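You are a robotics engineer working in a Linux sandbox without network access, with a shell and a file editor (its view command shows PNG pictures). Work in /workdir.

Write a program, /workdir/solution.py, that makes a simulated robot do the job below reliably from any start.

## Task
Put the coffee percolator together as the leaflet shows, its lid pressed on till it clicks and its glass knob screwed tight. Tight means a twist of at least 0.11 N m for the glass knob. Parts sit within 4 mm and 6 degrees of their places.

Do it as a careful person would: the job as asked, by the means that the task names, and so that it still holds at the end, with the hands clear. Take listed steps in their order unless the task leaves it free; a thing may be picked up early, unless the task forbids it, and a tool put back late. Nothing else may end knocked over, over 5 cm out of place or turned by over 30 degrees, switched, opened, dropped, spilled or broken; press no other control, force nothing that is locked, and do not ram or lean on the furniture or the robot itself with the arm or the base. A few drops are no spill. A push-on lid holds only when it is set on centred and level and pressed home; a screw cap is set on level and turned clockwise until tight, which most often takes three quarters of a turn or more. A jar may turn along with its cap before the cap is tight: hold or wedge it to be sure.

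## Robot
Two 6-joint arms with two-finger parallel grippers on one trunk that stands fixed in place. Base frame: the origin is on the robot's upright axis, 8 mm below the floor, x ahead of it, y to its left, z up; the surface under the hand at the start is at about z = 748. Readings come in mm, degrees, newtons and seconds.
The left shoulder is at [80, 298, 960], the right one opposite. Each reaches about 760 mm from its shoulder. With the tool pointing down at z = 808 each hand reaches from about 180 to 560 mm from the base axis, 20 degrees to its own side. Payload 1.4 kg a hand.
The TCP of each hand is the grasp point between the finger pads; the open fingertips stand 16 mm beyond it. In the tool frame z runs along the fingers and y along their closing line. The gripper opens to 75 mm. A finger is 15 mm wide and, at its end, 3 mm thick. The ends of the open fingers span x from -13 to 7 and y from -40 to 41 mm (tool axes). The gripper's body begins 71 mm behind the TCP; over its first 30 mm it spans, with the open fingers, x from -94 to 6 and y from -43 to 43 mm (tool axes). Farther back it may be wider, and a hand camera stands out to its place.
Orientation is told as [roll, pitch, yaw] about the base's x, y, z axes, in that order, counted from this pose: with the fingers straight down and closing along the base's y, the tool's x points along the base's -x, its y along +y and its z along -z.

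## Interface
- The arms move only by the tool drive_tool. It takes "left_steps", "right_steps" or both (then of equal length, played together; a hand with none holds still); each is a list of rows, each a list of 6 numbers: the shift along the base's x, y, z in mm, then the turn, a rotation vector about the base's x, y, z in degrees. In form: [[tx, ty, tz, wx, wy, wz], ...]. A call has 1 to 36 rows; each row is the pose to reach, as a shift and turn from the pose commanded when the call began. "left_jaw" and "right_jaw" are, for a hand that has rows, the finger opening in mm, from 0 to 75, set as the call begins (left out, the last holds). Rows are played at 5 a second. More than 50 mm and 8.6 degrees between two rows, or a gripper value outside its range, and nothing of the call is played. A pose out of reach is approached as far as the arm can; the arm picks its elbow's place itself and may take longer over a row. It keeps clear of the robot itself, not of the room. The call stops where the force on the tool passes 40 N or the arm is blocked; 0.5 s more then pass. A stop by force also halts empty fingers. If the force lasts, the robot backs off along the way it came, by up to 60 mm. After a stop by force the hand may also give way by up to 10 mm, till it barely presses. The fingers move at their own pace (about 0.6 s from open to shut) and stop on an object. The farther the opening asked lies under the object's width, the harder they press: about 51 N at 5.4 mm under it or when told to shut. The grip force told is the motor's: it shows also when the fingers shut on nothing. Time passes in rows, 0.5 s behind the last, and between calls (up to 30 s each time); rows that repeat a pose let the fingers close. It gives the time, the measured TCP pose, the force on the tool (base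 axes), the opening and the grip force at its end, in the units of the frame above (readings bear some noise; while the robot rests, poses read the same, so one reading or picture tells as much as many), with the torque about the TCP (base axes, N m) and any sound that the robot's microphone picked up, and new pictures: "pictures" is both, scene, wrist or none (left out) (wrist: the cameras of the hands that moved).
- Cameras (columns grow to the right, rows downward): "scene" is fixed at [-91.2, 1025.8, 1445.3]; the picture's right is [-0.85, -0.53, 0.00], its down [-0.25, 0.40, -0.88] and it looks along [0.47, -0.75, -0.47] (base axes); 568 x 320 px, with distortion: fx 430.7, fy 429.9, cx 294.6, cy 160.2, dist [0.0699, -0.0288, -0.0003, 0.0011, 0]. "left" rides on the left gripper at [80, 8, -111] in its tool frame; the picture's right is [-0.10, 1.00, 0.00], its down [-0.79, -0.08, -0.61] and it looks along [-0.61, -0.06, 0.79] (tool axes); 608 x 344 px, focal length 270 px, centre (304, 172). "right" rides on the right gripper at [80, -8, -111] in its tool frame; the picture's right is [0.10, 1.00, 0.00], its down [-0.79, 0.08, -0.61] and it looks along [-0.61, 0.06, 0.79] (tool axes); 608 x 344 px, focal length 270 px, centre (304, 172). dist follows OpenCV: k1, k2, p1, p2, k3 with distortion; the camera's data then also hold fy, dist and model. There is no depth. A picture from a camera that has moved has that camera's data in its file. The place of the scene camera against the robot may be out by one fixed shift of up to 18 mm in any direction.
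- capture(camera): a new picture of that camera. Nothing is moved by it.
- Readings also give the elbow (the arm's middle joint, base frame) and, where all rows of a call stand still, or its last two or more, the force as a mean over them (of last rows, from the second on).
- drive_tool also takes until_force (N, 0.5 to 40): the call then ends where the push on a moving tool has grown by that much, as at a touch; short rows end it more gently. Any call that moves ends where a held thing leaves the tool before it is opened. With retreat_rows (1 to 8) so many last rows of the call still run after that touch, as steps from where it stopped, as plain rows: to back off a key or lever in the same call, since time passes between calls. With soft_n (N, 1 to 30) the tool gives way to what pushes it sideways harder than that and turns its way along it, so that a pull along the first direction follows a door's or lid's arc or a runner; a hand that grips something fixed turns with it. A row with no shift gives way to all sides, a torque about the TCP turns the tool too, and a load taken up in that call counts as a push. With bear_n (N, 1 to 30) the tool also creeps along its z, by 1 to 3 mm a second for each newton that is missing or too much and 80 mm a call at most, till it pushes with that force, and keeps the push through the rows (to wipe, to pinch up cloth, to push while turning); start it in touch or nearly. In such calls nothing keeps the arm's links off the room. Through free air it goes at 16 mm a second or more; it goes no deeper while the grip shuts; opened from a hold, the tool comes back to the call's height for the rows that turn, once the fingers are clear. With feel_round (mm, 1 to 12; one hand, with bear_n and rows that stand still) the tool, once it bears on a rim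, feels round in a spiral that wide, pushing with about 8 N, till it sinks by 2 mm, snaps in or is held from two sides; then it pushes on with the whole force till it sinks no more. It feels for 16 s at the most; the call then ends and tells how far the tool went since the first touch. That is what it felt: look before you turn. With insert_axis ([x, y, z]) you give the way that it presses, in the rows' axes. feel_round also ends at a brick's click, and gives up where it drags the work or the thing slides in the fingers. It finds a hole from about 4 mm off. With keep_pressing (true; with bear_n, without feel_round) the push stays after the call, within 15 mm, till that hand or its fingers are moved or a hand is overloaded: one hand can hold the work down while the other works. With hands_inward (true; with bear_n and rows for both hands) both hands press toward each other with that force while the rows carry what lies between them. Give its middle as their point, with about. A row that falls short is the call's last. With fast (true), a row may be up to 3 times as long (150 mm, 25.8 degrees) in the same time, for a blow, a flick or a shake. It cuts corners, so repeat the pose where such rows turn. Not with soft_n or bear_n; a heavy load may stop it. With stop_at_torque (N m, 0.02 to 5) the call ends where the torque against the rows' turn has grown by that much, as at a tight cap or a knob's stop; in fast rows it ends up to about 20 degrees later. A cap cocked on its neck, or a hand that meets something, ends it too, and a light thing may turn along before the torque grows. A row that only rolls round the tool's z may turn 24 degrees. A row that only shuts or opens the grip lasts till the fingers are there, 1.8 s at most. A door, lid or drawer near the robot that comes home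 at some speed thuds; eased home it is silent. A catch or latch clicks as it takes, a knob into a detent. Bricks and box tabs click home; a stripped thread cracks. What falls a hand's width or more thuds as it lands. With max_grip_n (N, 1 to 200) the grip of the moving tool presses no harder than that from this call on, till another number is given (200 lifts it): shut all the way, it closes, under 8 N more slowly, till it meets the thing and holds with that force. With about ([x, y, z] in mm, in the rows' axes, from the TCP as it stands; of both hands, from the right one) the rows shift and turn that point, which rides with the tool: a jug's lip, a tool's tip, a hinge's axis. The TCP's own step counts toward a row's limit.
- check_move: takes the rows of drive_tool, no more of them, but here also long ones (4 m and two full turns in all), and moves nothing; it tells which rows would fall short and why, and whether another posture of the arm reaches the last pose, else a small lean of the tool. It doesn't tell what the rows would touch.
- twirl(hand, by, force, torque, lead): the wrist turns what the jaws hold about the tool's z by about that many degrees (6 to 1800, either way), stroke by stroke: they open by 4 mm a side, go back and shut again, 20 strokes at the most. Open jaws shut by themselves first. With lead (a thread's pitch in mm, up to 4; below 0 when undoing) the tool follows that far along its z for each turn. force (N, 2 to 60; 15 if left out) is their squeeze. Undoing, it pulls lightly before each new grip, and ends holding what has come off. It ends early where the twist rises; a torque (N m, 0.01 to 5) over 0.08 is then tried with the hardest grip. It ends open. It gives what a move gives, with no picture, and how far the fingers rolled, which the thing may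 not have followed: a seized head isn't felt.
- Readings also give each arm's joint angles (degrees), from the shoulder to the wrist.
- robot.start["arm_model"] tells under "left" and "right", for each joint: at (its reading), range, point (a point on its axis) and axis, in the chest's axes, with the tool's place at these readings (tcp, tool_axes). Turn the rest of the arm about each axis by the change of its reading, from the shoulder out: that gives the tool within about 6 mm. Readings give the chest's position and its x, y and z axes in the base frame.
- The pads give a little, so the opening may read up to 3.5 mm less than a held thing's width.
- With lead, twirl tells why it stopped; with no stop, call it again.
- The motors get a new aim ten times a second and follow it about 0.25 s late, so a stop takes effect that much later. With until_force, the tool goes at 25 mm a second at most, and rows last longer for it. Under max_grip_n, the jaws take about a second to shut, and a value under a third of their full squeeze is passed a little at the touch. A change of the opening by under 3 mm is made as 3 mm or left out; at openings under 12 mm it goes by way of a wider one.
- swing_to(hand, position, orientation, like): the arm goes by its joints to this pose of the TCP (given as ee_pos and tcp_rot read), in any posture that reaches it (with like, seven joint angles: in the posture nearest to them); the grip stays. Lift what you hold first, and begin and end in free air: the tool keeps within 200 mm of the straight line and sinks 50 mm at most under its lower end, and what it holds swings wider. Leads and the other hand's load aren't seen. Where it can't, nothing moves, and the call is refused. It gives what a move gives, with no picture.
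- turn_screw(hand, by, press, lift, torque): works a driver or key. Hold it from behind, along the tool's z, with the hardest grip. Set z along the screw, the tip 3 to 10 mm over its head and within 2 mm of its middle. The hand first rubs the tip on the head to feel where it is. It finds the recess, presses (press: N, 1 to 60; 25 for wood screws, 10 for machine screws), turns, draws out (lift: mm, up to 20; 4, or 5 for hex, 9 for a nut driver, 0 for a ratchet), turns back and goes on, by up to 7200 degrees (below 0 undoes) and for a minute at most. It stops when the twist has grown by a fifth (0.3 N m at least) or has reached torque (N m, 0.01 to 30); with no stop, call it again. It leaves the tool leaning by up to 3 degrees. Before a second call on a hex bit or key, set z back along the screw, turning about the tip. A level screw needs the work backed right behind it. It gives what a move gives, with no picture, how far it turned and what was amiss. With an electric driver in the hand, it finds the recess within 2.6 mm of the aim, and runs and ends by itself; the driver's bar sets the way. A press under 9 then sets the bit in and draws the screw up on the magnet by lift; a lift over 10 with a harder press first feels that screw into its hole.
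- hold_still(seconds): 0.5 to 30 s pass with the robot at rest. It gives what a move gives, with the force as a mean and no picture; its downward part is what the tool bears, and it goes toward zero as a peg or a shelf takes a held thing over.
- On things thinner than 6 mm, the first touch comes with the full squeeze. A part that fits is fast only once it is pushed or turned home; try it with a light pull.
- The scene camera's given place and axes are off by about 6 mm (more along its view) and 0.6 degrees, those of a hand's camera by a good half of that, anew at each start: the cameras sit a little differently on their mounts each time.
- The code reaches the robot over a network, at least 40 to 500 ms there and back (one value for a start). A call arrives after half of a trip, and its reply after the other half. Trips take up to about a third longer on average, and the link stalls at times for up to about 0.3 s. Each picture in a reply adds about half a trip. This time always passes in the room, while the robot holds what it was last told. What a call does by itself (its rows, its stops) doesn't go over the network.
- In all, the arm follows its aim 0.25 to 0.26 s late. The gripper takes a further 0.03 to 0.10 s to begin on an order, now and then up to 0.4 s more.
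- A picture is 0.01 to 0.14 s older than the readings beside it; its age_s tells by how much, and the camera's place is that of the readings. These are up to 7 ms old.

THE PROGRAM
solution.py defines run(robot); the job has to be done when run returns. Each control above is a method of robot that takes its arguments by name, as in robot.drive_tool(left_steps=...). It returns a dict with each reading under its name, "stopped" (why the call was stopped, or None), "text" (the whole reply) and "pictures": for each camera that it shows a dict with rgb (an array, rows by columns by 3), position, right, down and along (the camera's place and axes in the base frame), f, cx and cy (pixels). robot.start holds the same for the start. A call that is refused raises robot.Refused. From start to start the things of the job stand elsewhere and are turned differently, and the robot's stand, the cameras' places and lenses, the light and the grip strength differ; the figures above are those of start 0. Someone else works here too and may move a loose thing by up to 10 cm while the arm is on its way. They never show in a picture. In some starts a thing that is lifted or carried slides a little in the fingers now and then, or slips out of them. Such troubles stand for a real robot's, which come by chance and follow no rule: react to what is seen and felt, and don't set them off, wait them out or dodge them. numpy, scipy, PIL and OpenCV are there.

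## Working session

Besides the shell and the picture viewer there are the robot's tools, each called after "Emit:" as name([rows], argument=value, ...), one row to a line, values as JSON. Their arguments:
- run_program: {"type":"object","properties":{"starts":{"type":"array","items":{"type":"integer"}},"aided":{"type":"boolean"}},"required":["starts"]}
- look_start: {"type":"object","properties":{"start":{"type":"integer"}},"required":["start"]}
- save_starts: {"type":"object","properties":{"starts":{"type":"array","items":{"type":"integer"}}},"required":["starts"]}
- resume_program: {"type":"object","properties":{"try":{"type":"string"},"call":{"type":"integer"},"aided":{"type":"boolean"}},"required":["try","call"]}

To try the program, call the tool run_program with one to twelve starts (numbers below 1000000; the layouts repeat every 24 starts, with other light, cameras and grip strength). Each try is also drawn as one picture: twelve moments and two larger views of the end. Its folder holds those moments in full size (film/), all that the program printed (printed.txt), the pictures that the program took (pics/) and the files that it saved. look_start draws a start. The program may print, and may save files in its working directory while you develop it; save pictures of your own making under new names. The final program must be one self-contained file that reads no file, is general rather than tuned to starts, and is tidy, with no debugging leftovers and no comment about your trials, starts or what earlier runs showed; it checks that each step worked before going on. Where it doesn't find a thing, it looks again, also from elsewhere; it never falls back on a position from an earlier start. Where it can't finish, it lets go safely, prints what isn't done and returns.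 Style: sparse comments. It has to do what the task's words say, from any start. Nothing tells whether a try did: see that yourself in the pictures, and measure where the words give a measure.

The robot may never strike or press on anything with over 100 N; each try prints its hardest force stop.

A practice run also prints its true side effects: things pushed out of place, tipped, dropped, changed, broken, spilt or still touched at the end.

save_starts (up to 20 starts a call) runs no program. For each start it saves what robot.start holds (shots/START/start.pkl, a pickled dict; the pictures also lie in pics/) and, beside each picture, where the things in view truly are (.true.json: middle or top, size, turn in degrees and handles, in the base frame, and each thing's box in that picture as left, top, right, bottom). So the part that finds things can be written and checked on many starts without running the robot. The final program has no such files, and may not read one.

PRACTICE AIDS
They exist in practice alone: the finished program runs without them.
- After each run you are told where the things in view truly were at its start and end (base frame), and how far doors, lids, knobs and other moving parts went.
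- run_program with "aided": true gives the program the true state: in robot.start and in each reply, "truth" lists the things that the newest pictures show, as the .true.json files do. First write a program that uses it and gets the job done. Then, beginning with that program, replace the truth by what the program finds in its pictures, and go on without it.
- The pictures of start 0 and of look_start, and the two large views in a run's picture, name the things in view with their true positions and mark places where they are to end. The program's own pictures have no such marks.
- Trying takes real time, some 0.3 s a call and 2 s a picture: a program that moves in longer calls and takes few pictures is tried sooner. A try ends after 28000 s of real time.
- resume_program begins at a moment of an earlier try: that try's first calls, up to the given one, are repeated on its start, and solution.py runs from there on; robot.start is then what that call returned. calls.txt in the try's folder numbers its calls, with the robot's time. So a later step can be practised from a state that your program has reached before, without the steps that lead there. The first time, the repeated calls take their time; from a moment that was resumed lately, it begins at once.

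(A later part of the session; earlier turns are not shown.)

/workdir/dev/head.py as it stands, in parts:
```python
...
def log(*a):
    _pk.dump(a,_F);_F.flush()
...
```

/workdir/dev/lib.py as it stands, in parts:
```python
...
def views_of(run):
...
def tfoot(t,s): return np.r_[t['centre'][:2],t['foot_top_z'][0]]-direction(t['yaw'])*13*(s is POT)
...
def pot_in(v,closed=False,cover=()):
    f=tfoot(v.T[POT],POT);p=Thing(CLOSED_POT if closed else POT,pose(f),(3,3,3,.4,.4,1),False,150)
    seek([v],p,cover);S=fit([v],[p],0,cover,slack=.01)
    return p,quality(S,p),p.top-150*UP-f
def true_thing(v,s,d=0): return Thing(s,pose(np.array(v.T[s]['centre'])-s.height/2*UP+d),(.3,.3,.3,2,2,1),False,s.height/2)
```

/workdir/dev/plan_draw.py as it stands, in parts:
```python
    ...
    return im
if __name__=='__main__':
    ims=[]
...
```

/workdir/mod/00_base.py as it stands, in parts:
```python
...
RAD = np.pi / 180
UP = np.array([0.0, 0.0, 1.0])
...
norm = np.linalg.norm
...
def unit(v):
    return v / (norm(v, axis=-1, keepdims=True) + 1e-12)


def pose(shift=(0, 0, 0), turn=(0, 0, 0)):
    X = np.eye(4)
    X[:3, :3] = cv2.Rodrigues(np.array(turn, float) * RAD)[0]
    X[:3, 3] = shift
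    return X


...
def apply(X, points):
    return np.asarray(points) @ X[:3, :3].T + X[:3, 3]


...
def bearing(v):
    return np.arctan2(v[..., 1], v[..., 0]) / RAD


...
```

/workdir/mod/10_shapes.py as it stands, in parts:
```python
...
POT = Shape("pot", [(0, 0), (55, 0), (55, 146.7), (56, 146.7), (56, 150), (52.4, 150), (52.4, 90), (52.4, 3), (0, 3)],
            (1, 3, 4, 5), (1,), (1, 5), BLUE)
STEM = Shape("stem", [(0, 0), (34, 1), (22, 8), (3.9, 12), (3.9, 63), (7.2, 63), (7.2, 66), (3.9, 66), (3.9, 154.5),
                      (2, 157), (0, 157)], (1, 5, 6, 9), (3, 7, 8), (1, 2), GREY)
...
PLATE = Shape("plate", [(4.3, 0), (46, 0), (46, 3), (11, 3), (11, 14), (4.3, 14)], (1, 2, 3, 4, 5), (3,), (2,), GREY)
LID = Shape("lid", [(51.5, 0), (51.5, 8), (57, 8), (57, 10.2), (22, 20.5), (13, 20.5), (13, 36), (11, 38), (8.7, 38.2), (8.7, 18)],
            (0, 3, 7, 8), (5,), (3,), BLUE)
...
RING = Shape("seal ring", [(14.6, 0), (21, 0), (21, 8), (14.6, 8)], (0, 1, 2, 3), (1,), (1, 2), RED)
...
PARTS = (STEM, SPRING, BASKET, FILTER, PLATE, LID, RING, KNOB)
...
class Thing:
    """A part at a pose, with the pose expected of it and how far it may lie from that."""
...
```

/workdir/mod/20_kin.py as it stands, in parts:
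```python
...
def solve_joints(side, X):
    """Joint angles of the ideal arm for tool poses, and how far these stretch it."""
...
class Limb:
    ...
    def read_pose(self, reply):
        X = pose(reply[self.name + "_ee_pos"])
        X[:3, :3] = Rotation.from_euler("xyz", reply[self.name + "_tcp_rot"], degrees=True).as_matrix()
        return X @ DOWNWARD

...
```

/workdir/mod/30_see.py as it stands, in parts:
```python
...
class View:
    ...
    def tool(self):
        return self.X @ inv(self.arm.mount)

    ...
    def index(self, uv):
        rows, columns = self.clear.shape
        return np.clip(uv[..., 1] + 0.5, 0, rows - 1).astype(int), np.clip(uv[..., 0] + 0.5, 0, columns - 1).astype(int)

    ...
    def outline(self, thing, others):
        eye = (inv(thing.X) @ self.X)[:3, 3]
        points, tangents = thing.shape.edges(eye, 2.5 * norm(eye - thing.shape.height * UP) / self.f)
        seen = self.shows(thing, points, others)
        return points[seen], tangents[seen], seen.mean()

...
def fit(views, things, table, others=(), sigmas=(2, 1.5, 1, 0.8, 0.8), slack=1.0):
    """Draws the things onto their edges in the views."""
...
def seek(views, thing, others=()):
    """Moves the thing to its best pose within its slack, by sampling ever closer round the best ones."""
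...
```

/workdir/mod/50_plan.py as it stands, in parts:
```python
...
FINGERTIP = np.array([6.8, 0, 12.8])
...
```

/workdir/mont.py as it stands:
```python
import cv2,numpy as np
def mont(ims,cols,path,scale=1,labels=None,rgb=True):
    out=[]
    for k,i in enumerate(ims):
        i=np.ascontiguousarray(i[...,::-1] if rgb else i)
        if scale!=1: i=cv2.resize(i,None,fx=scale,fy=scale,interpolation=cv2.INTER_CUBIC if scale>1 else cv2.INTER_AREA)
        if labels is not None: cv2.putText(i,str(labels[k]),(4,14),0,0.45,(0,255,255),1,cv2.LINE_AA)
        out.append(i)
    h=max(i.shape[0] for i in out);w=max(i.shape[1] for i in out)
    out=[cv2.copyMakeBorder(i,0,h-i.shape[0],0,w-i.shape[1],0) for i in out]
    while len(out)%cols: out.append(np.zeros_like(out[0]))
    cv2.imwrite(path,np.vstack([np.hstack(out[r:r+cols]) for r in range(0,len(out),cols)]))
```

Emit:
run_program(starts=[8,22,5], aided=true)

```text
start 8: the program ran to its end; ended at 627 s after 390 calls; force stops 0; side effects: none; picture: runs/027_start8/film.png
truly, at the start (base frame, mm): percolator pot middle [609.0, 73.0, 810.0], turned 8.0 degrees; pump stem middle [650.0, 308.0, 813.0], turned 147.0 degrees; stem spring middle [603.0, 181.0, 745.0], turned -1.0 degrees; coffee basket middle [465.0, 257.0, 755.0], turned -85.0 degrees; mesh filter middle [336.0, 222.0, 751.0], turned -120.0 degrees; spreader plate middle [610.0, -95.0, 742.0], turned -108.0 degrees; seal ring middle [328.0, 19.0, 739.0], turned 153.0 degrees; percolator lid middle [450.0, -207.0, 754.0], turned 79.0 degrees; glass knob middle [363.0, 131.0, 750.0], turned 2.0 degrees; cover thumb nut middle [363.0, 506.0, 741.0], turned -88.0 degrees; panel cover middle [539.0, 456.0, 766.0], turned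 2.0 degrees; cover thumb nut middle [360.0, 581.0, 741.0], turned -88.0 degrees
truly, at the end (base frame, mm): percolator pot middle [473.0, 44.0, 810.0], turned 21.0 degrees; pump stem middle [460.0, 40.0, 817.0], turned 107.0 degrees; coffee basket middle [459.0, 41.0, 845.0], turned -104.0 degrees; mesh filter middle [460.0, 40.0, 844.0], turned -138.0 degrees; spreader plate middle [614.0, -95.0, 742.0], turned -108.0 degrees; seal ring middle [328.0, 19.0, 739.0], turned 153.0 degrees; percolator lid middle [450.0, -207.0, 754.0], turned 79.0 degrees; glass knob middle [363.0, 131.0, 750.0], turned 2.0 degrees; rubber grommet middle [417.0, -412.0, 741.0], turned -88.0 degrees; rubber grommet middle [418.0, -464.0, 741.0], turned -88.0 degrees; cover thumb nut middle [363.0, 506.0, 741.0], turned -88.0 degrees; burner thumb nut middle [420.0, -521.0, 741.0], turned -88.0 degrees; large burner cap middle [501.0, -398.0, 739.0], turned -88.0 degrees; cover thumb nut middle [360.0, 581.0, 741.0], turned -88.0 degrees; panel cover middle [539.0, 456.0, 766.0], turned 2.0 degrees; large flame ring middle [499.0, -487.0, 739.0], turned -88.0 degrees
Setback: the plate is not where it was
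Setback: the plate is not where it was
Setback: the plate is not where it was
Setback: the plate is not where it was
Setback: the plate is not where it was
Not fitted: plate, lid, seal ring, knob

start 22: the program ran to its end; ended at 729 s after 502 calls; force stops 0; side effects: none; picture: runs/027_start22/film.png
truly, at the start (base frame, mm): percolator pot middle [539.0, 24.0, 807.0], turned -99.0 degrees; pump stem middle [627.0, 335.0, 810.0], turned -96.0 degrees; stem spring middle [452.0, 193.0, 742.0], turned -17.0 degrees; coffee basket middle [491.0, 292.0, 752.0], turned -120.0 degrees; mesh filter middle [353.0, 323.0, 748.0], turned -152.0 degrees; spreader plate middle [544.0, -148.0, 739.0], turned 87.0 degrees; seal ring middle [538.0, 186.0, 736.0], turned 177.0 degrees; percolator lid middle [364.0, -94.0, 751.0], turned 9.0 degrees; glass knob middle [390.0, 68.0, 747.0], turned 27.0 degrees; cover thumb nut middle [362.0, 492.0, 738.0], turned -86.0 degrees; panel cover middle [541.0, 451.0, 763.0], turned 4.0 degrees; cover thumb nut middle [356.0, 567.0, 738.0], turned -86.0 degrees
truly, at the end (base frame, mm): percolator pot middle [483.0, -10.0, 807.0], turned -98.0 degrees; seal ring middle [483.0, 6.0, 909.0], turned 152.0 degrees; percolator lid middle [485.0, 3.0, 893.0], turned 11.0 degrees; glass knob middle [390.0, 68.0, 747.0], turned 27.0 degrees; cover thumb nut middle [362.0, 492.0, 738.0], turned -86.0 degrees; rubber grommet middle [457.0, -422.0, 738.0], turned -86.0 degrees; rubber grommet middle [461.0, -474.0, 738.0], turned -86.0 degrees; cover thumb nut middle [356.0, 567.0, 738.0], turned -86.0 degrees; burner thumb nut middle [465.0, -530.0, 738.0], turned -86.0 degrees; panel cover middle [541.0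, 451.0, 763.0], turned 4.0 degrees; large burner cap middle [541.0, -404.0, 736.0], turned -86.0 degrees; large flame ring middle [543.0, -493.0, 736.0], turned -86.0 degrees; large burner head middle [550.0, -581.0, 743.0], turned -86.0 degrees
Setback: the seal ring slipped out
Setback: the seal ring is not to be seen in its place
Setback: stopped in row 4 (left hand): the held thing left the tool; the commanded pose is now the measured one
Setback: the seal ring is not to be seen in its place
Setback: the seal ring is not to be seen in its place
Not fitted: seal ring, knob

start 5: the program ran to its end; ended at 646 s after 414 calls; force stops 0; side effects: none; picture: runs/027_start5/film.png
truly, at the start (base frame, mm): percolator pot middle [495.0, -147.0, 818.0], turned -8.0 degrees; pump stem middle [703.0, 98.0, 821.0], turned 156.0 degrees; stem spring middle [417.0, 129.0, 753.0], turned -104.0 degrees; coffee basket middle [547.0, 7.0, 763.0], turned 127.0 degrees; mesh filter middle [528.0, 150.0, 759.0], turned 86.0 degrees; spreader plate middle [693.0, -213.0, 750.0], turned 164.0 degrees; seal ring middle [702.0, -111.0, 747.0], turned 89.0 degrees; percolator lid middle [534.0, -307.0, 762.0], turned 76.0 degrees; glass knob middle [378.0, -344.0, 758.0], turned -150.0 degrees; cover thumb nut middle [459.0, 407.0, 749.0], turned -94.0 degrees; cover thumb nut middle [453.0, 332.0, 749.0], turned -94.0 degrees; spares holder middle [479.0, 606.0, 752.0], turned -94.0 degrees; fuse panel middle [635.0, 483.0, 794.0], turned -94.0 degrees; panel cover middle [623.0, 264.0, 774.0], turned -4.0 degrees
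truly, at the end (base frame, mm): percolator pot middle [401.0, -89.0, 818.0], turned 10.0 degrees; pump stem middle [386.0, -92.0, 826.0], turned 135.0 degrees; coffee basket middle [387.0, -92.0, 853.0], turned 109.0 degrees; mesh filter middle [386.0, -92.0, 853.0], turned 54.0 degrees; spreader plate middle [691.0, -213.0, 750.0], turned 163.0 degrees; seal ring middle [702.0, -111.0, 747.0], turned 89.0 degrees; percolator lid middle [534.0, -307.0, 762.0], turned 76.0 degrees; glass knob middle [378.0, -344.0, 758.0], turned -150.0 degrees; cover thumb nut middle [453.0, 332.0, 749.0], turned -94.0 degrees; cover thumb nut middle [459.0, 407.0, 749.0], turned -94.0 degrees; rubber grommet middle [408.0, -586.0, 749.0], turned -94.0 degrees; rubber grommet middle [404.0, -638.0, 749.0], turned -94.0 degrees; large burner cap middle [493.0, -581.0, 747.0], turned -94.0 degrees; spares holder middle [479.0, 606.0, 752.0], turned -94.0 degrees; panel cover middle [623.0, 264.0, 774.0], turned -4.0 degrees; burner thumb nut middle [399.0, -695.0, 749.0], turned -94.0 degrees
Setback: the pot is not where it was
Setback: the plate is not where it was
Setback: the plate is not where it was
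Setback: the plate is not where it was
Setback: the plate is not where it was
Setback: the plate is not where it was
Not fitted: plate, lid, seal ring, knob
```

```bash
cd /workdir; cat > L <<'E'
#!/bin/sh
grep -v "  find" /workdir/runs/$1/log.txt | sed -e 's/  */ /g' -e 's/\[ /[/g' -e 's/, /,/g' -e 's/(0\./(./g' -e 's/),(/ /g' -e "s/'//g" | cut -c1-170
E
chmod +x L; ./L 027_start22
```

```text
table 730.67 handle 261 ([539.0,24.0,807.0],[732.0,882.0],yaw,-99.0,tilt,0)
== ck 28 pot 39.4
rearrange? pot 48.92 0.99
pot left cost 0.99 pitch 39.0 h 128 t 39.4
#1 pick [(.82,406)] [-0.82 -0.63 1.96] [19.53 -30.2 -38.74]
#2 pick [(.82,406 .78,367)] [-0.8 -0.35 1.85] [-0.13 -0.48 -0.57]
 grip 4.0 56.6
 stand 20.49 [490. 0. 744.67] -2.01 2
#3 confirm [(.85,402)] [-0.88 2.66 1.93] ([484.0,-9.0,807.0],[732.0,882.0],yaw,-98.0,tilt,0)
== ck 42 stem 82.0
stem left cost 0.19 pitch 42.0 h 128 t 82.0
#4 pick [(.81,120)] [2.07 2.47 3.69] [39.79 7.35 -35.33]
#5 pick [(.79,120 .81,151)] [3.13 2.07 2.98] [0.19 -0.79 -0.27]
 grip 6.8 46.9
== ck 52 over pot 104.4
#6#7 held stem [-1. 2.9 173.3] t0.5 [(.81,116 .82,342 .73,156)] T[-0.9 2.8 172. ] t0 
== ck 63 settle 116.7
#8#9 seat stem [-2.2 0.9 4.1] t0.1 [(.86,48 .8,30)] T[-1.9 -0.2 4. ] t0 
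 grip 6.5 47.7
#10#11 seat stem [-1.3 1.2 3.9] t0.0 [(.82,54 .75,30)] T[-0.9 -0.2 4. ] t0 
== ck 86 spring 148.4
spring left cost 0.35 pitch 27.0 h 9 t 148.4
#12 pick [(.83,49)] [2.29 1.37 2.25] [27.7 -4.55 -45.4 ]
#13 pick [(.83,49 .77,70)] [2.36 1.28 2.17] [0.75 0.5 -0.46]
 grip 14.0 13.9
== ck 94 over pot 165.5
#14#15 held spri [0.9 2.4 193.3] t1.4 [(.68,257 .79,36 .8,398 .83,9)] T[2.1 -0.2 189. ] t1 T[-0.9 -0.2 4. ] t0
#16#17 held spri [0.6 0.6 161.4] t3.2 [(.81,357 .85,34 .8,376 .92,9)] T[1.1 -0.2 161. ] t1 T[-0.9 -0.2 4. ] t0
#18#19 held spri [-0.6 0.3 166.3] t0.4 [(.82,360 .84,35 .81,379 .87,9)] T[-0.9 -0.2 166. ] t1 T[-0.9 -0.2 4. ] t0
#20#21 held spri [-3.2 2.1 152.4] t2.6 [(.81,369 .91,34 .8,370 .92,8)] T[-2.9 0.8 152. ] t0 T[-1.9 0.8 4. ] t0
== ck 114 settle 184.0
#22#23 seat stem [-1.9 1.4 4. ] t0.0 [(.76,53 .85,30)] T[-0.9 0.8 4. ] t0 
 grip 6.5 52.4
#24#25 seat stem [-1.2 0.2 3.9] t0.0 [(.74,59 .76,30)] T[-0.9 -1.2 4. ] t0 
== ck 137 basket 213.7
basket left cost 0.35 pitch 27.0 h 20 t 213.7
#26 pick [(.68,445)] [3.53 0.72 0.52] [30.07 0.1 -49. ]
#27 pick [(.68,446 .72,439)] [3.51 0.95 0.67] [0.32 0.45 0.36]
 grip 13.2 36.0
== ck 145 over pot 231.1
#28#29 held bask [-0.1 0.8 189.1] t0.8 [(.76,108 .74,377 .78,352 .71,222)] T[-2.9 0.8 190. ] t1 T[-0.9 -1.2 4. ] t0
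#30#31 held bask [-1.3 -0. 168.2] t1.0 [(.7,180 .76,377 .81,314 .69,214)] T[-2.9 0.8 168. ] t0 T[-0.9 -1.2 4. ] t0
#32#33 held bask [-1.3 -0.9 165.5] t1.2 [(.72,189 .77,377 .81,314 .69,217)] T[-2.9 -0.2 166. ] t1 T[-0.9 -1.2 4. ] t0
#34#35 held bask [-0.3 -0.2 166.7] t0.8 [(.73,183 .79,377 .83,315 .68,215)] T[-2.9 0.8 167. ] t0 T[-0.9 -1.2 4. ] t0
#36#37 held bask [-2.6 1.4 149.2] t1.7 [(.7,260 .76,377 .8,313 .68,208)] T[-3.9 1.8 148. ] t2 T[-2.9 0.8 4. ] t1
== ck 173 settle 256.5
#38#39 seat bask [-1.1 0.1 88.6] t0.4 [(.82,302 .67,110)] T[-2.9 0.8 90. ] t0 
#40#41 stem stem [-2.2 0.8 4.1] t0.0 [(.71,26 .77,25)] T[-1.9 -0.2 4. ] t0 
== ck 178 filter 262.7
filter left cost 2.67 pitch 27.0 h 15 t 262.7
#42 pick [(.82,443)] [2.21 1.91 2.58] [21.79 20.1 -46.83]
#43 pick [(.82,445 .83,473)] [2.51 1.58 2.13] [0.5 -0.42 -1.18]
 grip 21.1 26.7
== ck 188 over pot 284.0
#44#45 held filt [1.7 2.6 188. ] t0.4 [(.85,142 .86,429 .79,365 .88,211)] T[0.1 1.8 188. ] t1 T[-1.9 -0.2 4. ] t0
#46#47 held filt [-1.8 0.2 167.7] t0.4 [(.78,230 .85,429 .81,332 .82,205)] T[-2.9 -0.2 168. ] t0 T[-1.9 -0.2 4. ] t0
#48#49 held filt [-3.3 1.3 154.5] t1.3 [(.77,287 .85,429 .82,330 .8,200)] T[-3.9 0.8 154. ] t1 T[-1.9 -0.2 4. ] t0
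#50#51 held filt [-0.8 -0.5 134.5] t0.1 [(.78,295 .86,429 .81,328 .78,170)] T[-1.9 -1.2 134. ] t0 T[-1.9 -0.2 4. ] t0
#52#53 held filt [-3.3 1.2 120.6] t1.8 [(.8,354 .88,363 .82,348 .91,151)] T[-3.9 0.8 119. ] t2 T[-1.9 -0.2 4. ] t0
== ck 210 settle 304.2
#54#55 seat filt [-2.5 0.1 92.4] t0.9 [(.67,298 .68,96)] T[-2.9 0.8 93. ] t0 
#56#57 stem stem [-2.5 1. 4.4] t0.0 [(.64,26 .83,24)] T[-1.9 -0.2 4. ] t0 
 grip 6.5 52.0
#58#59 seat filt [0.4 1.2 92.6] t0.8 [(.66,300 .63,103)] T[0.1 1.8 93. ] t0 
#60#61 stem stem [-0.1 1.7 4.4] t0.0 [(.66,26 .88,25)] T[0.1 0.8 4. ] t0 
== ck 238 plate 339.2
plate right cost 0.35 pitch 27.0 h 5 t 339.2
#62 pick [(.72,304)] [2.8 0.96 0.76] [28.42 8.81 -47.96]
#63 pick [(.72,304 .77,308)] [2.96 0.4 0.8 ] [-0.38 -0.65 -0.93]
 grip 19.4 36.5
== ck 247 over pot 358.2
#64#65 held plat [-0.9 2.3 190. ] t0.5 [(.79,138 .79,266 .79,346 .64,145)] T[-2.9 1.8 191. ] t0 T[0.1 0.8 4. ] t0
#66#67 held plat [-0.9 1.4 165.5] t0.2 [(.77,248 .79,267 .81,308 .78,139)] T[-1.9 0.8 165. ] t0 T[0.1 0.8 4. ] t0
#68#69 held plat [-0. 2. 167.6] t0.2 [(.75,228 .79,267 .8,309 .77,137)] T[-0.9 0.8 167. ] t1 T[0.1 0.8 4. ] t0
#70#71 held plat [-1.9 0.7 150.9] t1.9 [(.8,364 .83,268 .78,351 .86,134)] T[-2.9 -0.2 150. ] t2 T[-0.9 0.8 4. ] t1
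== ck 264 settle 373.3
#72#73 seat plat [1.2 -0.2 131.1] t0.1 [(.83,213 .71,93)] T[0.1 -0.2 130. ] t0 
#74#75 stem stem [0.8 0.8 4.6] t0.0 [(.51,18 .64,17)] T[0.1 0.8 4. ] t0 
== ck 270 lid 382.1
lid right cost 0.35 pitch 27.0 h 23.5 t 382.1
#76 pick [(.88,242)] [1.88 1.7 -0.39] [22.69 15.24 -49.34]
#77 pick [(.88,242 .73,248)] [2.2 1.78 -0.28] [0.66 0.79 0.69]
 grip 25.1 33.4
== ck 279 over pot 400.4
#78#79 held lid [2. -1. 191.4] t1.0 [(.64,63 .83,214 .73,345 .73,170)] T[3.1 -2.2 189. ] t1 
#80#81 held lid [3. 1.9 158.1] t4.5 [(.76,140 .85,217 .76,280 .82,158)] T[1.1 -0.2 152. ] t4 
 press 10 [-1.2,-1.1,6.4] 
 press 16 [-1.5,-0.2,13.6] 
 ! 293 heard: snap
 press 22 [-0.8,-0.5,20.8] snap
== ck 296 settle 421.4
#82#83 seat lid [0.8 -0.7 142.2] t0.3 [(.68,201 .73,165)] T[0.1 -0.2 142. ] t0 
== ck 302 seal ring 429.8
seal ring left cost 0.35 pitch 27.0 h 2 t 429.8
#84 pick [(.82,185)] [5.68 0.46 -0.58] [31.27 -5.06 -47.73]
#85 pick [(.84,185 .84,252)] [6.24 -0.07 -0.83] [-0.56 1.23 -3.09]
#86 pick [(.85,185 .85,255)] [6.4 0.32 -0.93] [-0.85 1.21 -3.03]
#87 pick [(.85,185 .85,255)] [6.43 0.46 -0.89] [-1.08 1.35 -3.19]
#88 pick [(.84,185 .84,255)] [6.47 0.61 -0.8 ] [-0.79 1.22 -2.86]
 grip 38.1 0.8
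== ck 360 over pot 495.0
#89#90 held seal [-3.4 2.6 212.2] t1.0 [(.78,184 .63,217 .82,329 .72,59)] T[-4.9 2.8 212. ] t1 
SETBACK the seal ring slipped out
table 730.38 handle 261 ([484.0,-9.0,807.0],[732.0,882.0],yaw,-98.0,tilt,0)
== ck 390 seal ring 536.9
== ck 390 settle 536.9
#91#92 seat seal [-1.6 1.4 162.9] t0.5 [(.48,147 .39,77)] T[-2.9 1.8 158. ] t36 
#93#94 seat seal [0.1 0.1 167.5] t1.0 [(.42,165 .49,88)] T[-2.9 1.8 158. ] t36 
#95#96 seat seal [-0.7 1. 174. ] t2.2 [(.41,192 .39,104)] T[-2.9 1.8 158. ] t36 
#97#98 seat seal [-0.4 0.5 190.5] t1.9 [(.32,232 .35,99)] T[-2.9 1.8 158. ] t36 
#99#100 seat seal [0.2 -1.4 201.1] t2.0 [(.19,237 .44,72)] T[-2.9 1.8 158. ] t36 
SETBACK the seal ring is not to be seen in its place
table 730.09 handle 261 ([484.0,-9.0,807.0],[732.0,882.0],yaw,-98.0,tilt,0)
== ck 421 seal ring 589.9
== ck 421 settle 589.9
#101#102 seat seal [-1. 1.1 162.5] t0.6 [(.5,148 .39,81)] T[-2.9 1.8 158. ] t36 
#103#104 seat seal [-1.6 1.1 164.5] t4.1 [(.5,158 .43,78)] T[-2.9 1.8 158. ] t36 
#105#106 seat seal [-0.1 0.4 173.6] t2.6 [(.4,193 .39,104)] T[-2.9 1.8 158. ] t36 
#107#108 seat seal [-0.9 -0.2 191.2] t3.0 [(.32,233 .35,98)] T[-2.9 1.8 158. ] t36 
#109#110 seat seal [0.7 -1.1 200.3] t2.7 [(.19,239 .42,68)] T[-2.9 1.8 158. ] t36 
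 grip 40.6 28.1
 !stopped 434 stopped in row 4 (left hand): the held thing left the tool; the commanded pose is now the measured one
SETBACK stopped in row 4 (left hand): the held thing left the tool; the commanded pose is now the measured one
table 729.85 handle 261 ([483.0,-10.0,807.0],[732.0,882.0],yaw,-98.0,tilt,0)
== ck 464 seal ring 657.1
== ck 464 settle 657.1
#111#112 seat seal [-0.7 2.2 163.7] t0.4 [(.44,150 .4,74)] T[-1.9 2.8 157. ] t35 
#113#114 seat seal [1.7 0.7 166.9] t0.6 [(.39,163 .46,88)] T[-1.9 2.8 157. ] t35 
#115#116 seat seal [0.7 0.7 172.9] t2.3 [(.37,194 .38,104)] T[-1.9 2.8 157. ] t35 
#117#118 seat seal [0.1 -1.7 190. ] t3.2 [(.3,229 .33,106)] T[-1.9 2.8 157. ] t35 
#119#120 seat seal [-0.2 0.2 201.5] t1.7 [(.18,242 .45,79)] T[-1.9 2.8 157. ] t35 
SETBACK the seal ring is not to be seen in its place
table 729.63 handle 261 ([483.0,-10.0,807.0],[732.0,882.0],yaw,-98.0,tilt,0)
== ck 495 seal ring 709.5
== ck 495 settle 709.5
#121#122 seat seal [-0.5 2.1 163.6] t0.8 [(.45,150 .39,75)] T[-1.9 2.8 157. ] t35 
#123#124 seat seal [1.6 0.4 167.2] t2.4 [(.41,157 .5,85)] T[-1.9 2.8 157. ] t35 
#125#126 seat seal [-0.8 2.2 174.2] t5.8 [(.41,195 .37,104)] T[-1.9 2.8 157. ] t35 
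#127#128 seat seal [0.2 -0.6 189.6] t3.0 [(.32,229 .31,105)] T[-1.9 2.8 157. ] t35 
#129#130 seat seal [-0.3 -1. 201.4] t2.7 [(.17,240 .42,78)] T[-1.9 2.8 157. ] t35 
SETBACK the seal ring is not to be seen in its place
END [stem,spring,basket,filter,plate,lid] 728.9 502
```

```bash
cd /workdir && cat > dev/bias.py <<'E'
from dev.lib import *
from collections import defaultdict
from multiprocessing import Pool
def one(run):
    R=[]
    for v in views_of(run):
        if POT not in v.T or v.arm.table_tint is None: continue
        pf=tfoot(v.T[POT],POT)
        if norm(v.X[:3,3]-pf-150*UP)>330: continue
        near=[s for s in v.T if s is not POT and norm((np.array(v.T[s]['centre'])-pf)[:2])<15]
        if not near: continue
        s=max(near,key=PARTS.index)
        if v.T[s]['tilt']>1 or s is RING and v.T[s]['centre'][2]-pf[2]>168: continue
        closed=PARTS.index(s)>5
        p,q,d=pot_in(v,closed,[true_thing(v,s)])
        if q<.72 or len(v.outline(p,[true_thing(v,s,d)])[0])<200: continue
        t=true_thing(v,s,d);X0=t.X.copy();t.slack=(4,4,4,.7,.7,1)
        oth=[p]+[true_thing(v,o,d) for o in near if o is not s]
        seek([v],t,oth);S=fit([v],[t],0,oth,slack=.01)
        if not S or S[0].count<25: continue
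        c0,c=(apply(X,s.height/2*UP) for X in(X0,t.X));ray=unit(c0-v.X[:3,3]);side=unit(np.cross(UP,ray));e=c-c0
        R.append((s.name,norm(c0-v.X[:3,3]),e@ray,e@side,e@np.cross(ray,side),S[0].quality,run,v.clock,X0,v.X))
    return R
if __name__=='__main__':
    runs=[os.path.basename(d) for a in sys.argv[1:] for d in glob.glob('runs/'+a+'_*')]
    with Pool(2) as p: R=sum(p.map(one,runs),[])
    pickle.dump(R,open('bias.pkl','wb'))
    for s in PARTS:
        for lo,hi in((0,160),(160,225),(225,400)):
            A=np.array([r[1:6] for r in R if r[0]==s.name and lo<r[1]<hi])
            if len(A): print(s.name,len(A),'range %.0f'%A[:,0].mean(),'med',np.median(A[:,1:],0),'sd',A[:,1:4].std(0))
E
time python3 -m dev.bias 015 018 021 022 026 027; ./L 027_start8 | grep -A3 "^plate" | head -12;  ./L 027_start5 | grep -A3 "^plate\|^pot" | head -22
```

```text
stem 4 range 145 med [0.62 0.46 0.22 0.79] sd [0.41 0.18 0.23]
stem 2 range 204 med [ 0.51 -0.45 -0.48  0.76] sd [0.2  0.03 0.68]
stem 39 range 296 med [-0.14 -0.17  0.38  0.78] sd [1.4  0.49 0.69]
spring 6 range 139 med [ 0.41  0.21 -0.51  0.83] sd [0.39 0.28 0.68]
spring 3 range 233 med [-0.37  0.44  0.37  0.85] sd [0.16 0.74 0.2 ]
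basket 2 range 137 med [ 2.52  0.36 -0.32  0.8 ] sd [0.55 0.09 0.13]
basket 4 range 205 med [2.22 0.09 0.31 0.78] sd [0.81 0.26 0.36]
basket 17 range 308 med [ 3.25  0.19 -0.13  0.84] sd [1.68 0.56 0.33]
filter 12 range 139 med [ 0.89  0.3  -0.05  0.83] sd [0.64 0.38 0.45]
filter 4 range 204 med [ 3.2  -0.31 -0.47  0.69] sd [0.24 0.43 0.38]
filter 38 range 309 med [-0.37  0.02 -0.08  0.79] sd [1.44 0.47 0.61]
plate 3 range 141 med [ 2.34  0.34 -0.13  0.84] sd [0.14 0.39 0.21]
plate 1 range 183 med [ 2.82  0.51 -0.05  0.89] sd [0. 0. 0.]
plate 6 range 312 med [ 1.18  0.42 -0.07  0.81] sd [1.1  0.29 0.22]
lid 4 range 302 med [ 1.87  0.45 -0.71  0.74] sd [0.52 0.2  0.48]
seal ring 2 range 295 med [-0.9   2.83 -4.22  0.36] sd [0.61 0.21 1.06]
knob 10 range 122 med [ 2.14 -0.64 -4.96  0.35] sd [2.53 2.73 6.55]
knob 7 range 283 med [-0.52  0.2  -3.75  0.6 ] sd [1.12 0.25 0.29]
plate right cost 0.35 pitch 27.0 h 5 t 328.1
#56 pick [(.74,293)] [2.52 -1.01 2.52] [32.24 7.06 -41.83]
#57 pick [(.74,293 .27,308)] [2.76 -0.96 2.48] [-4.14 0. -2.57]
SETBACK the plate is not where it was
--
plate right cost 0.35 pitch 27.0 h 5 t 393.5
#58 pick [(.72,303)] [1.46 -0.57 2.36] [27.09 10.2 -44.46]
#59 pick [(.71,304 .38,305)] [1.4 -0.78 2.88] [-0.29 0.32 -0.22]
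SETBACK the plate is not where it was
--
plate right cost 0.35 pitch 27.0 h 5 t 461.2
#60 pick [(.72,301)] [2.69 -1.73 2.1 ] [27.8 8.35 -45.8 ]
pot right cost 0.07 pitch 39.0 h 128 t 39.7
#1 pick [(.3,411)] [2.05 0.32 2.69] [34.28 13.52 -40.04]
SETBACK the pot is not where it was
table 741.27 handle 351 ([546.0,-175.0,818.0],[743.0,893.0],yaw,-8.0,tilt,0)
--
pot right cost 0.07 pitch 39.0 h 128 t 95.5
#2 pick [(.76,409)] [-1.35 0.45 1.66] [33.44 10.7 -40.67]
#3 pick [(.77,410 .76,366)] [-1.19 0.58 1.21] [-0.53 0.43 -1.43]
 grip 3.6 54.4
--
plate right cost 2.83 pitch 36.0 h 5 t 422.8
#79 pick [(.71,307)] [8.49 3.23 2.17] [41.51 9.11 -40.04]
#80 pick [(.71,307 .3,318)] [8.44 3.26 2.15] [-0.41 0.63 -0.57]
SETBACK the plate is not where it was
--
plate right cost 2.83 pitch 36.0 h 5 t 473.9
#81 pick [(.73,304)] [7.86 1.14 2.51] [43.55 6.65 -36.49]
#82 pick [(.72,304 .3,318)] [7.64 1.09 2.86] [-0.29 0.4 -0.06]
SETBACK the plate is not where it was
--
plate right cost 2.83 pitch 36.0 h 5 t 526.4
#83 pick [(.7,307)] [7.61 2.13 2.29] [40.23 7.42 -42.48]
real	0m18.792s
user	0m32.133s
sys	0m2.265s
```

```bash
cd /workdir && python3 - <<'E'
import glob,cv2
from mont import mont
F=[glob.glob(f'runs/027_start{s}/my/{i:03d}_*')[0] for s,i in((8,56),(8,57),(8,59),(5,79),(5,80),(22,85))]
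mont([cv2.imread(f)[230:660,348:868] for f in F],3,'pics/m.png',1,F,False)
E
```

```text
(no output)
```

View /workdir/pics/m.png

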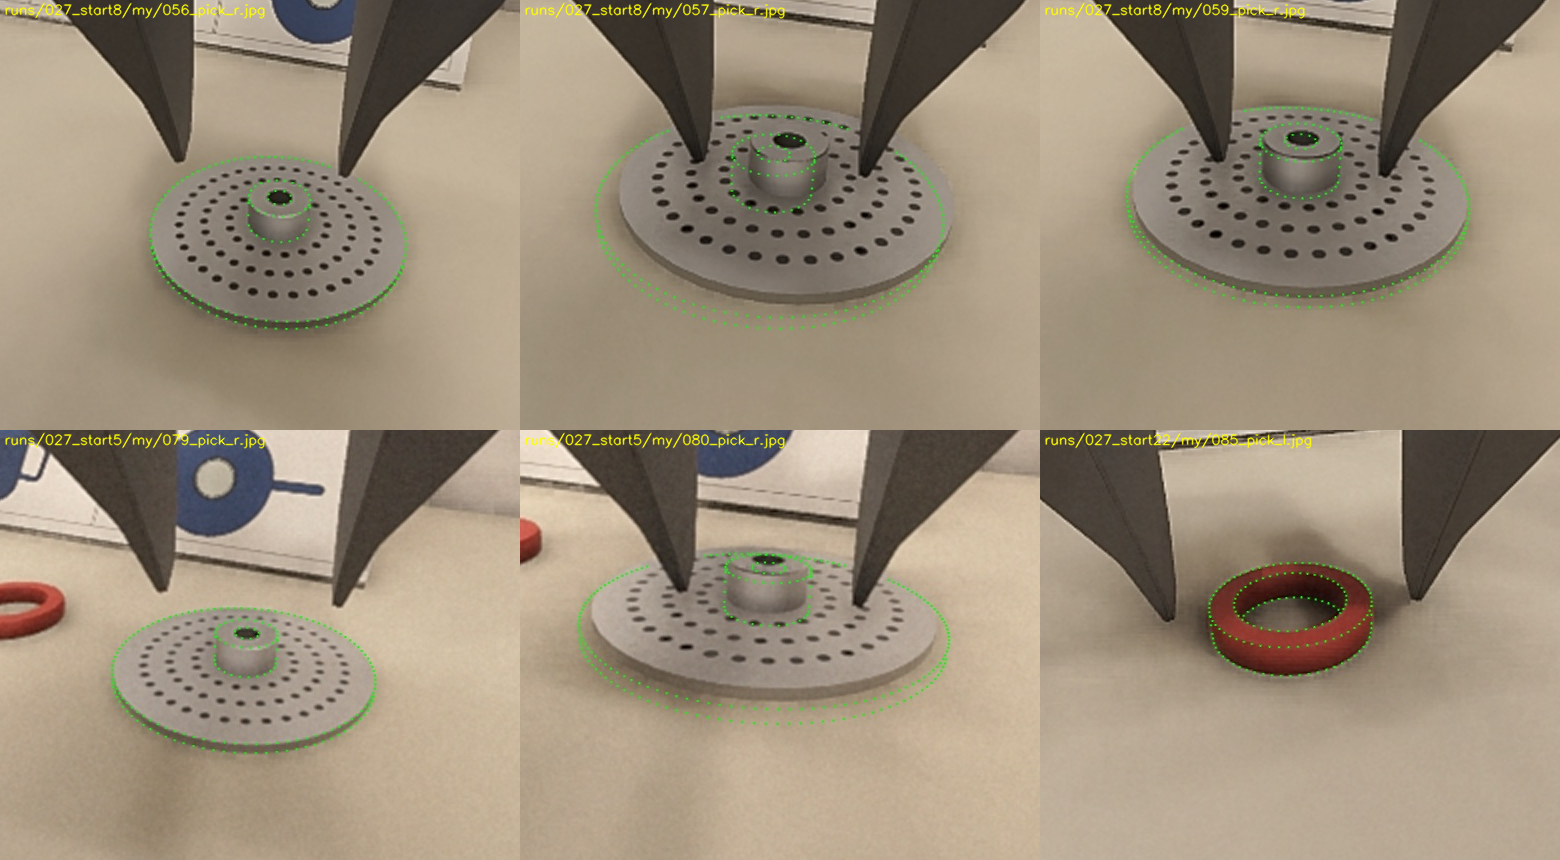

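```bash
cd /workdir && cat > dev/picks.py <<'E'
from dev.lib import *
from multiprocessing import Pool
def one(run):
    out=[run]
    for v in views_of(run):
        if v.arm.table_tint is None or not v.T: continue
        s=min(v.T,key=lambda s:norm(v.tool[:3,3]+20*v.tool[:3,2]-v.T[s]['centre']))
        f=tfoot(v.T[s],s)
        if s in(POT,STEM) or f[2]>v.table+8 or norm(v.tool[:3,3]-v.T[s]['centre'])>95: continue
        t=Thing(s,pose(f),(4,4,3,.5,.5,1),False);seek([v],t);S=fit([v],[t],0,slack=.01)
        H=pose(turn=(0,0,-bearing(f-v.arm.root)))[:3,:3];h=v.arm.name
        out.append(f"{v.clock:5.0f} {s.name[:4]} {h[0]} d{norm((f-v.arm.root)[:2]):.0f} q{S[0].quality:.2f} err{(H@(t.foot-f)).round(1)} lean{(H@t.X[:3,2]/RAD)[:2].round(1)} tip{(H@(apply(v.tool,FINGERTIP)-t.foot)).round(1)} F{(H@v.reply[h+'_ft_force']).round(1)} T{f}")
    return '\n'.join(out)
runs=[os.path.basename(d) for a in sys.argv[1:] for d in glob.glob('runs/'+a)]
with Pool(2) as p: print('\n'.join(p.map(one,runs)))
E
python3 -m dev.picks '027*'
```

```text
027_start22
  153 spri l d406 q0.83 err[0.1 0.7 0.3] lean[ 0. -0.] tip[-31.   -2.9  55.1] F[-1.4  0.5  0.5] T[452. 193. 732.]
  156 spri l d406 q0.78 err[0.3 0.5 0.3] lean[-0.1 -0.2] tip[-3.4 -0.7  9.8] F[0.5 0.2 0.3] T[452. 193. 732.]
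  218 bask l d431 q0.69 err[ 2.5  1.4 -0.4] lean[ 0.1 -0.1] tip[-31.6  -0.6  68.8] F[-0.7  0.5 -0.6] T[491. 292. 732.]
  222 bask l d431 q0.72 err[ 2.4  1.8 -0.1] lean[ 0.2 -0. ] tip[-2.  -0.3 19.3] F[ 0.6  1.1 -0.6] T[491. 292. 732.]
  268 filt l d294 q0.83 err[1.  1.3 1.6] lean[ 0.1 -0.1] tip[-24.6 -19.   61.5] F[ 0.1 -0.4 -0.4] T[353. 323. 732.]
  274 filt l d294 q0.84 err[1.3 0.4 0.8] lean[ 0.2 -0.1] tip[-1.8 -0.2 16.4] F[0.3 0.8 0.4] T[353. 323. 732.]
  344 plat r d507 q0.73 err[ 1.6  1.1 -0.9] lean[-0.   0.1] tip[-31.1   0.3  53.1] F[1.1 0.3 0. ] T[ 544. -148.  732.]
  348 plat r d507 q0.77 err[ 1.5 -0.1 -0.8] lean[0.  0.1] tip[-1.   0.4  6.2] F[-0.   0.2  0.2] T[ 544. -148.  732.]
  386 lid r d367 q0.89 err[ 1.   1.5 -1.9] lean[ 0.2 -0.1] tip[-28.8   0.1  73.1] F[ 0.2 -1.  -0.1] T[364. -94. 732.]
  390 lid r d367 q0.85 err[ 1.7  1.2 -1.7] lean[ 0.1 -0.2] tip[-2.3 -0.2 23.1] F[-0.1 -1.4 -0.5] T[364. -94. 732.]
  434 seal l d491 q0.86 err[ 4.4  1.3 -2.3] lean[ 0.2 -0.1] tip[-34.   -2.1  50.1] F[ 0.6  0.1 -0.8] T[538. 186. 732.]
  449 seal l d491 q0.85 err[ 4.4  0.5 -1.9] lean[ 0.2 -0.1] tip[-0.8 -0.9  4.9] F[-0.  -0.3  4.7] T[538. 186. 732.]
  462 seal l d491 q0.86 err[ 4.5  1.3 -2. ] lean[ 0.2 -0.1] tip[-0.5 -0.9  4.9] F[-1.4 -0.1  3.5] T[538. 186. 732.]
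  474 seal l d491 q0.86 err[ 4.5  1.6 -2. ] lean[ 0.2 -0.1] tip[-0.5 -0.9  5. ] F[-1.9  0.1  3.2] T[538. 186. 732.]
  487 seal l d491 q0.85 err[ 4.5  1.9 -1.9] lean[ 0.2 -0.1] tip[-0.5 -0.9  4.9] F[-0.8 -0.2  4.8] T[538. 186. 732.]
027_start8
  193 spri l d556 q0.77 err[1.2 1.  1.2] lean[0.  0.1] tip[-24.3   0.6  57.7] F[-0.1  1.2  0.2] T[603. 181. 735.]
  201 spri l d556 q0.72 err[1.7 3.  1.2] lean[ 0. -0.] tip[-1.7 -2.4  7.1] F[-0.8  0.1  0.1] T[603. 181. 735.]
  241 bask l d407 q0.69 err[ 2.7  2.  -1. ] lean[ 0. -0.] tip[-25.6  -0.4  69.4] F[ 0.1 -0.2 -1.1] T[465. 257. 735.]
  247 bask l d407 q0.71 err[ 2.7  2.4 -0.5] lean[-0.  0.] tip[-2.  -0.4 19.3] F[-0.1 -1.  -0.5] T[465. 257. 735.]
  280 filt l d287 q0.81 err[-0.2  1.6  0.2] lean[0.2 0.1] tip[-20.7  -1.8  66. ] F[-0.4 -0.1  0.5] T[336. 222. 735.]
  284 filt l d287 q0.80 err[-0.   1.7 -0.1] lean[0.2 0.1] tip[-1.  -0.7 15.9] F[ 0.3 -0.7 -1.2] T[336. 222. 735.]
  337 plat r d587 q0.74 err[ 3.1 -0.9  1.2] lean[-0.2  0.1] tip[-34.    4.6  46.7] F[-3.  -0.6 -0.5] T[610. -95. 735.]
  353 plat r d590 q0.77 err[ 6.5 -3.7  2.5] lean[-0.3  0.1] tip[-3.4  1.9  6.4] F[-4.5  0.2  1.9] T[613. -95. 735.]
  403 plat r d590 q0.72 err[ 2.8 -0.5  0.8] lean[-0.2  0. ] tip[-30.3  -0.2  49.7] F[-1.  -1.  -0.9] T[613. -95. 735.]
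  419 plat r d591 q0.78 err[ 4.6 -0.7  1.1] lean[-0.2  0.1] tip[-4.  -0.1  6. ] F[5.6 0.4 1.5] T[614. -95. 735.]
  471 plat r d590 q0.72 err[ 3.6 -1.2  0.7] lean[-0.1  0.1] tip[-30.2   1.9  50.7] F[1.7 0.8 0.8] T[613. -95. 735.]
  488 plat r d592 q0.76 err[ 6.  -2.4  1.7] lean[-0.2  0.1] tip[-3.5  1.   6.1] F[0.  0.1 0.7] T[615. -95. 735.]
  537 plat r d592 q0.72 err[3.  0.  0.4] lean[-0.1  0.1] tip[-27.5   1.7  49.5] F[-3.8 -0.4 -1.1] T[615. -95. 735.]
  554 plat r d593 q0.77 err[ 6.3 -2.8  1.6] lean[-0.3  0.1] tip[-2.4  0.4  6.2] F[ 3.4 -0.1  1.7] T[616. -95. 735.]
  605 plat r d592 q0.73 err[ 2.8  0.4 -0.1] lean[-0.1  0.1] tip[-28.8   0.7  50.7] F[-1.6  0.3  0.2] T[615. -95. 735.]
  622 plat r d592 q0.78 err[ 5.9 -0.1  1.2] lean[-0.2  0.2] tip[-2.2 -0.   6. ] F[ 3.6 -1.5  3.5] T[615. -94. 735.]
027_start5
  205 spri l d396 q0.79 err[ 0.1  3.9 -0.4] lean[-0.1  0. ] tip[-24.1  -2.5  59.3] F[-2.   0.4  0. ] T[417. 129. 743.]
  210 spri l d396 q0.77 err[ 0.4  4.1 -0.1] lean[ 0.  -0.2] tip[-1.2 -0.7  7.9] F[0.5 0.9 0.8] T[417. 129. 743.]
  212 spri l d396 q0.78 err[ 0.7  4.3 -0.3] lean[-0.   0.1] tip[-1.7 -0.5  8.8] F[ 0.2 -0.5 -0.3] T[417. 129. 743.]
  303 bask l d568 q0.65 err[1.6 4.6 0.3] lean[-0.1  0.1] tip[-27.9  -4.   70.1] F[-1.6  0.7 -0.2] T[547.   7. 743.]
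  307 bask l d568 q0.68 err[1.4 4.8 0.9] lean[-0.2  0. ] tip[-1.3 -0.3 19.3] F[-0.1 -0.8 -0.6] T[547.   7. 743.]
  376 filt l d491 q0.75 err[-0.1  4.8  1. ] lean[-0.  0.] tip[-26.3  -3.3  60.7] F[ 1.  -0.1 -0.4] T[528. 150. 743.]
  381 filt l d491 q0.77 err[-0.2  5.4  1.1] lean[-0. -0.] tip[-1.9 -0.6 15.2] F[-0.3 -0.7  0.4] T[528. 150. 743.]
  428 plat r d639 q0.74 err[10.3  3.9  0.1] lean[-0.1 -0.1] tip[-44.6  -3.5  45.7] F[ 1.2 -0.7 -0.2] T[ 693. -213.  743.]
  432 plat r d639 q0.33 err[8.1 4.  3.4] lean[-0.1  0.1] tip[ 0.1 -0.6  2.8] F[-2.1  0.2  1. ] T[ 693. -213.  743.]
  483 plat r d639 q0.75 err[10.6  2.5  0.7] lean[-0.2  0. ] tip[-46.2  -0.8  41.6] F[ 0.2 -0.3 -0.5] T[ 693. -213.  743.]
  487 plat r d639 q0.36 err[8.4 2.9 4.5] lean[-0.2  0.2] tip[-0.2 -0.8  2.3] F[ 3.1 -0.3 -0.1] T[ 693. -213.  743.]
  535 plat r d638 q0.74 err[10.7  2.8  0.7] lean[-0.2  0.1] tip[-42.9  -2.   48.1] F[ 0.4 -0.1 -0.5] T[ 692. -213.  743.]
  540 plat r d638 q0.34 err[6.5 3.9 4.6] lean[0.1 0.1] tip[ 1.3 -0.2  2. ] F[ 0.6 -0.8  0.2] T[ 692. -213.  743.]
  586 plat r d638 q0.73 err[10.6  3.   1.5] lean[-0.3  0. ] tip[-44.1  -2.9  43.6] F[ 3.  -0.2 -0.2] T[ 692. -213.  743.]
  590 plat r d638 q0.35 err[8.3 1.9 4.7] lean[-0.2  0.2] tip[0.5 0.5 2.2] F[2.2 0.4 0.8] T[ 692. -213.  743.]
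  638 plat r d638 q0.75 err[9.6 2.6 1.6] lean[-0.3  0.1] tip[-48.6  -1.8  43.1] F[-0.7  0.7  0. ] T[ 692. -213.  743.]
  641 plat r d638 q0.36 err[7.7 3.6 4.9] lean[-0.3 -0. ] tip[-1.1 -0.6  2.5] F[ 0.6  0.  -0.2] T[ 692. -213.  743.]
```

```bash
cd /workdir && cat > dev/t1.py <<'E'
from dev.lib import *
for v in views_of('027_start5'):
    if 420<v.clock<490 and v.arm.name=='right':
        h='right';o=''
        for s in(PLATE,RING,LID):
          if s in v.T:
            f=tfoot(v.T[s],s)
            t=Thing(s,pose(f+(6,0,0)),(7,4,3,.5,.5,1),False);seek([v],t);S=fit([v],[t],0,slack=.01)
            if S: o+=f" {s.name[:3]} q{S[0].quality:.2f}{(t.foot-f).round(1)}"
        print(v.clock,v.station.q.round(1),v.reply[h+'_joint angles'][:4],round(solve_joints(-1,v.arm.read_pose(v.reply))[1]),o)
print(v.arm.errors.reshape(7,6))
E
python3 -m dev.t1; grep -n "find" runs/027_start5/log.txt | sed -n 1,22p
```

```text
422.8 [ 33.5  17.7  -1.7 -37.2  -1.2   2.5] [33.5, 17.6, 0.0, 88.4] 411  pla q0.84[ 1.9  3.3 -2.5] sea q0.81[ 2.4  3.  -3.1] lid q0.96[ 0.2  3.2 -1.6]
427.6 [  7.7  55.1 -22.8 -74.1  -1.4   1.4] [7.7, 55.1, 0.0, 67.3] 461  pla q0.75[10.1  5.4 -0.2] sea q0.85[12.8  7.2 -1.6]
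432.5 [  8.1  71.2 -44.9 -68.7  -1.2   1.8] [8.0, 71.1, 0.0, 45.3] 497  pla q0.70[17.5  7.3 -0.1] sea q0.83[18.9  8.4 -0.8]
459.3 [ -1.4  -8.4  16.5 -18.3  -2.    0.2] [-1.5, -8.4, 0.0, 106.5] 356  pla q0.78[-3.3  1.7 -2.5] sea q0.77[-3.1  1.9 -2.1] lid q0.81[-0.3  1.7 -3.2]
462.3 [ 37.5  -4.4  11.2 -18.7  -1.6   4.5] [37.5, -4.4, 0.0, 101.3] 373  pla q0.82[ 1.1  1.5 -2.3] sea q0.74[ 0.9  1.1 -2.5] lid q0.78[ 1.1  0.9 -2. ]
464.8 [ 39.7  20.5 -17.9 -24.5  -1.5   3.6] [39.7, 20.4, 0.0, 72.3] 451  pla q0.82[ 2.3  1.8 -2. ] sea q0.80[ 3.3  1.4 -3. ]
467.7 [  3.9  19.6 -16.4 -24.1  -2.1   1. ] [3.8, 19.6, 0.0, 73.7] 447  pla q0.73[-1.   2.4 -0.3] sea q0.81[ 1.2  2.6 -2.2] lid q0.84[ 1.3  2.1 -2. ]
470.6 [ 19.6  24.3 -19.4 -30.1  -8.1 -17.2] [19.6, 24.2, 0.0, 70.8] 454  pla q0.78[ 1.3  3.3 -2.1] sea q0.81[ 1.8  3.1 -2.7]
473.9 [-16.1 -14.5  20.9 -20.1  -2.8  -6.3] [-16.2, -14.6, 0.0, 111.0] 341  sea q0.78[ 0.8 -0.2 -1.6] lid q0.81[-0.4  1.6 -1.9]
482.9 [  7.7  55.6 -23.  -73.9  -2.    1.9] [7.7, 55.6, 0.0, 67.0] 461  pla q0.76[10.5  4.   0.5] sea q0.85[13.6  5.9 -1.2]
486.7 [  7.9  71.7 -46.  -67.8  -1.8   1.6] [7.9, 71.8, 0.0, 44.0] 498  pla q0.68[17.8  5.9  1.2] sea q0.81[19.7  7.3  0.3]
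[[26.17  5.54 -4.65 -0.46  0.02 -0.08]
 [-0.51 -0.32  0.09 -0.06  0.08 -0.06]
 [ 0.44 -0.32 -1.16  0.08 -0.15  0.15]
 [-0.8  -0.32  0.11 -0.    6.36  0.05]
 [-0.72 -0.34  0.79 -1.56 -0.07  0.15]
 [-0.72 -0.11  0.78 -0.07 -0.12  1.53]
 [ 0.51  1.95 -0.78 -0.3  -0.17 -0.06]]
1:  find pot 0.46 [ 483.8  -144.49  740.62] 0.63
2:  find lid 0.66 [ 533.63 -305.57  740.04] 0.78
3:  find filter 0.66 [528.37 152.3  740.43] 0.78
4:  find seal ring 0.32 [ 702.48 -109.72  740.56] 0.71
5:  find basket 0.87 [548.39   8.17 741.14] 0.72
6:  find plate 0.71 [ 693.18 -210.8   741.01] 0.72
7:  find stem 0.57 [705.14  99.39 741.78] 0.74
8:  find knob 0.55 [ 377.74 -343.24  741.39] 0.75
9:  find spring 0.59 [417.59 131.75 741.38] 0.68
16:  find pot 0.53 [ 534.33 -172.21  741.58] 0.66
17:  find lid 0.65 [ 534.33 -306.35  741.1 ] 0.8
18:  find filter 0.65 [528.36 151.9  741.14] 0.77
19:  find seal ring 0.33 [ 703.26 -110.22  741.24] 0.75
20:  find basket 0.89 [548.07   8.19 741.24] 0.72
21:  find plate 0.54 [ 693.35 -211.31  741.22] 0.73
22:  find stem 0.57 [704.76  99.27 741.55] 0.74
23:  find knob 0.52 [ 378.43 -343.47  741.3 ] 0.74
24:  find spring 0.63 [417.58 131.04 741.26] 0.74
104:  find pot 0.38 [390.06 -90.55 741.28] 0.65
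105:  find lid 0.65 [ 534.59 -305.45  741.18] 0.79
106:  find seal ring 0.51 [ 703.36 -109.3   741.2 ] 0.75
107:  find plate 0.77 [ 694.27 -210.46  741.24] 0.77
```

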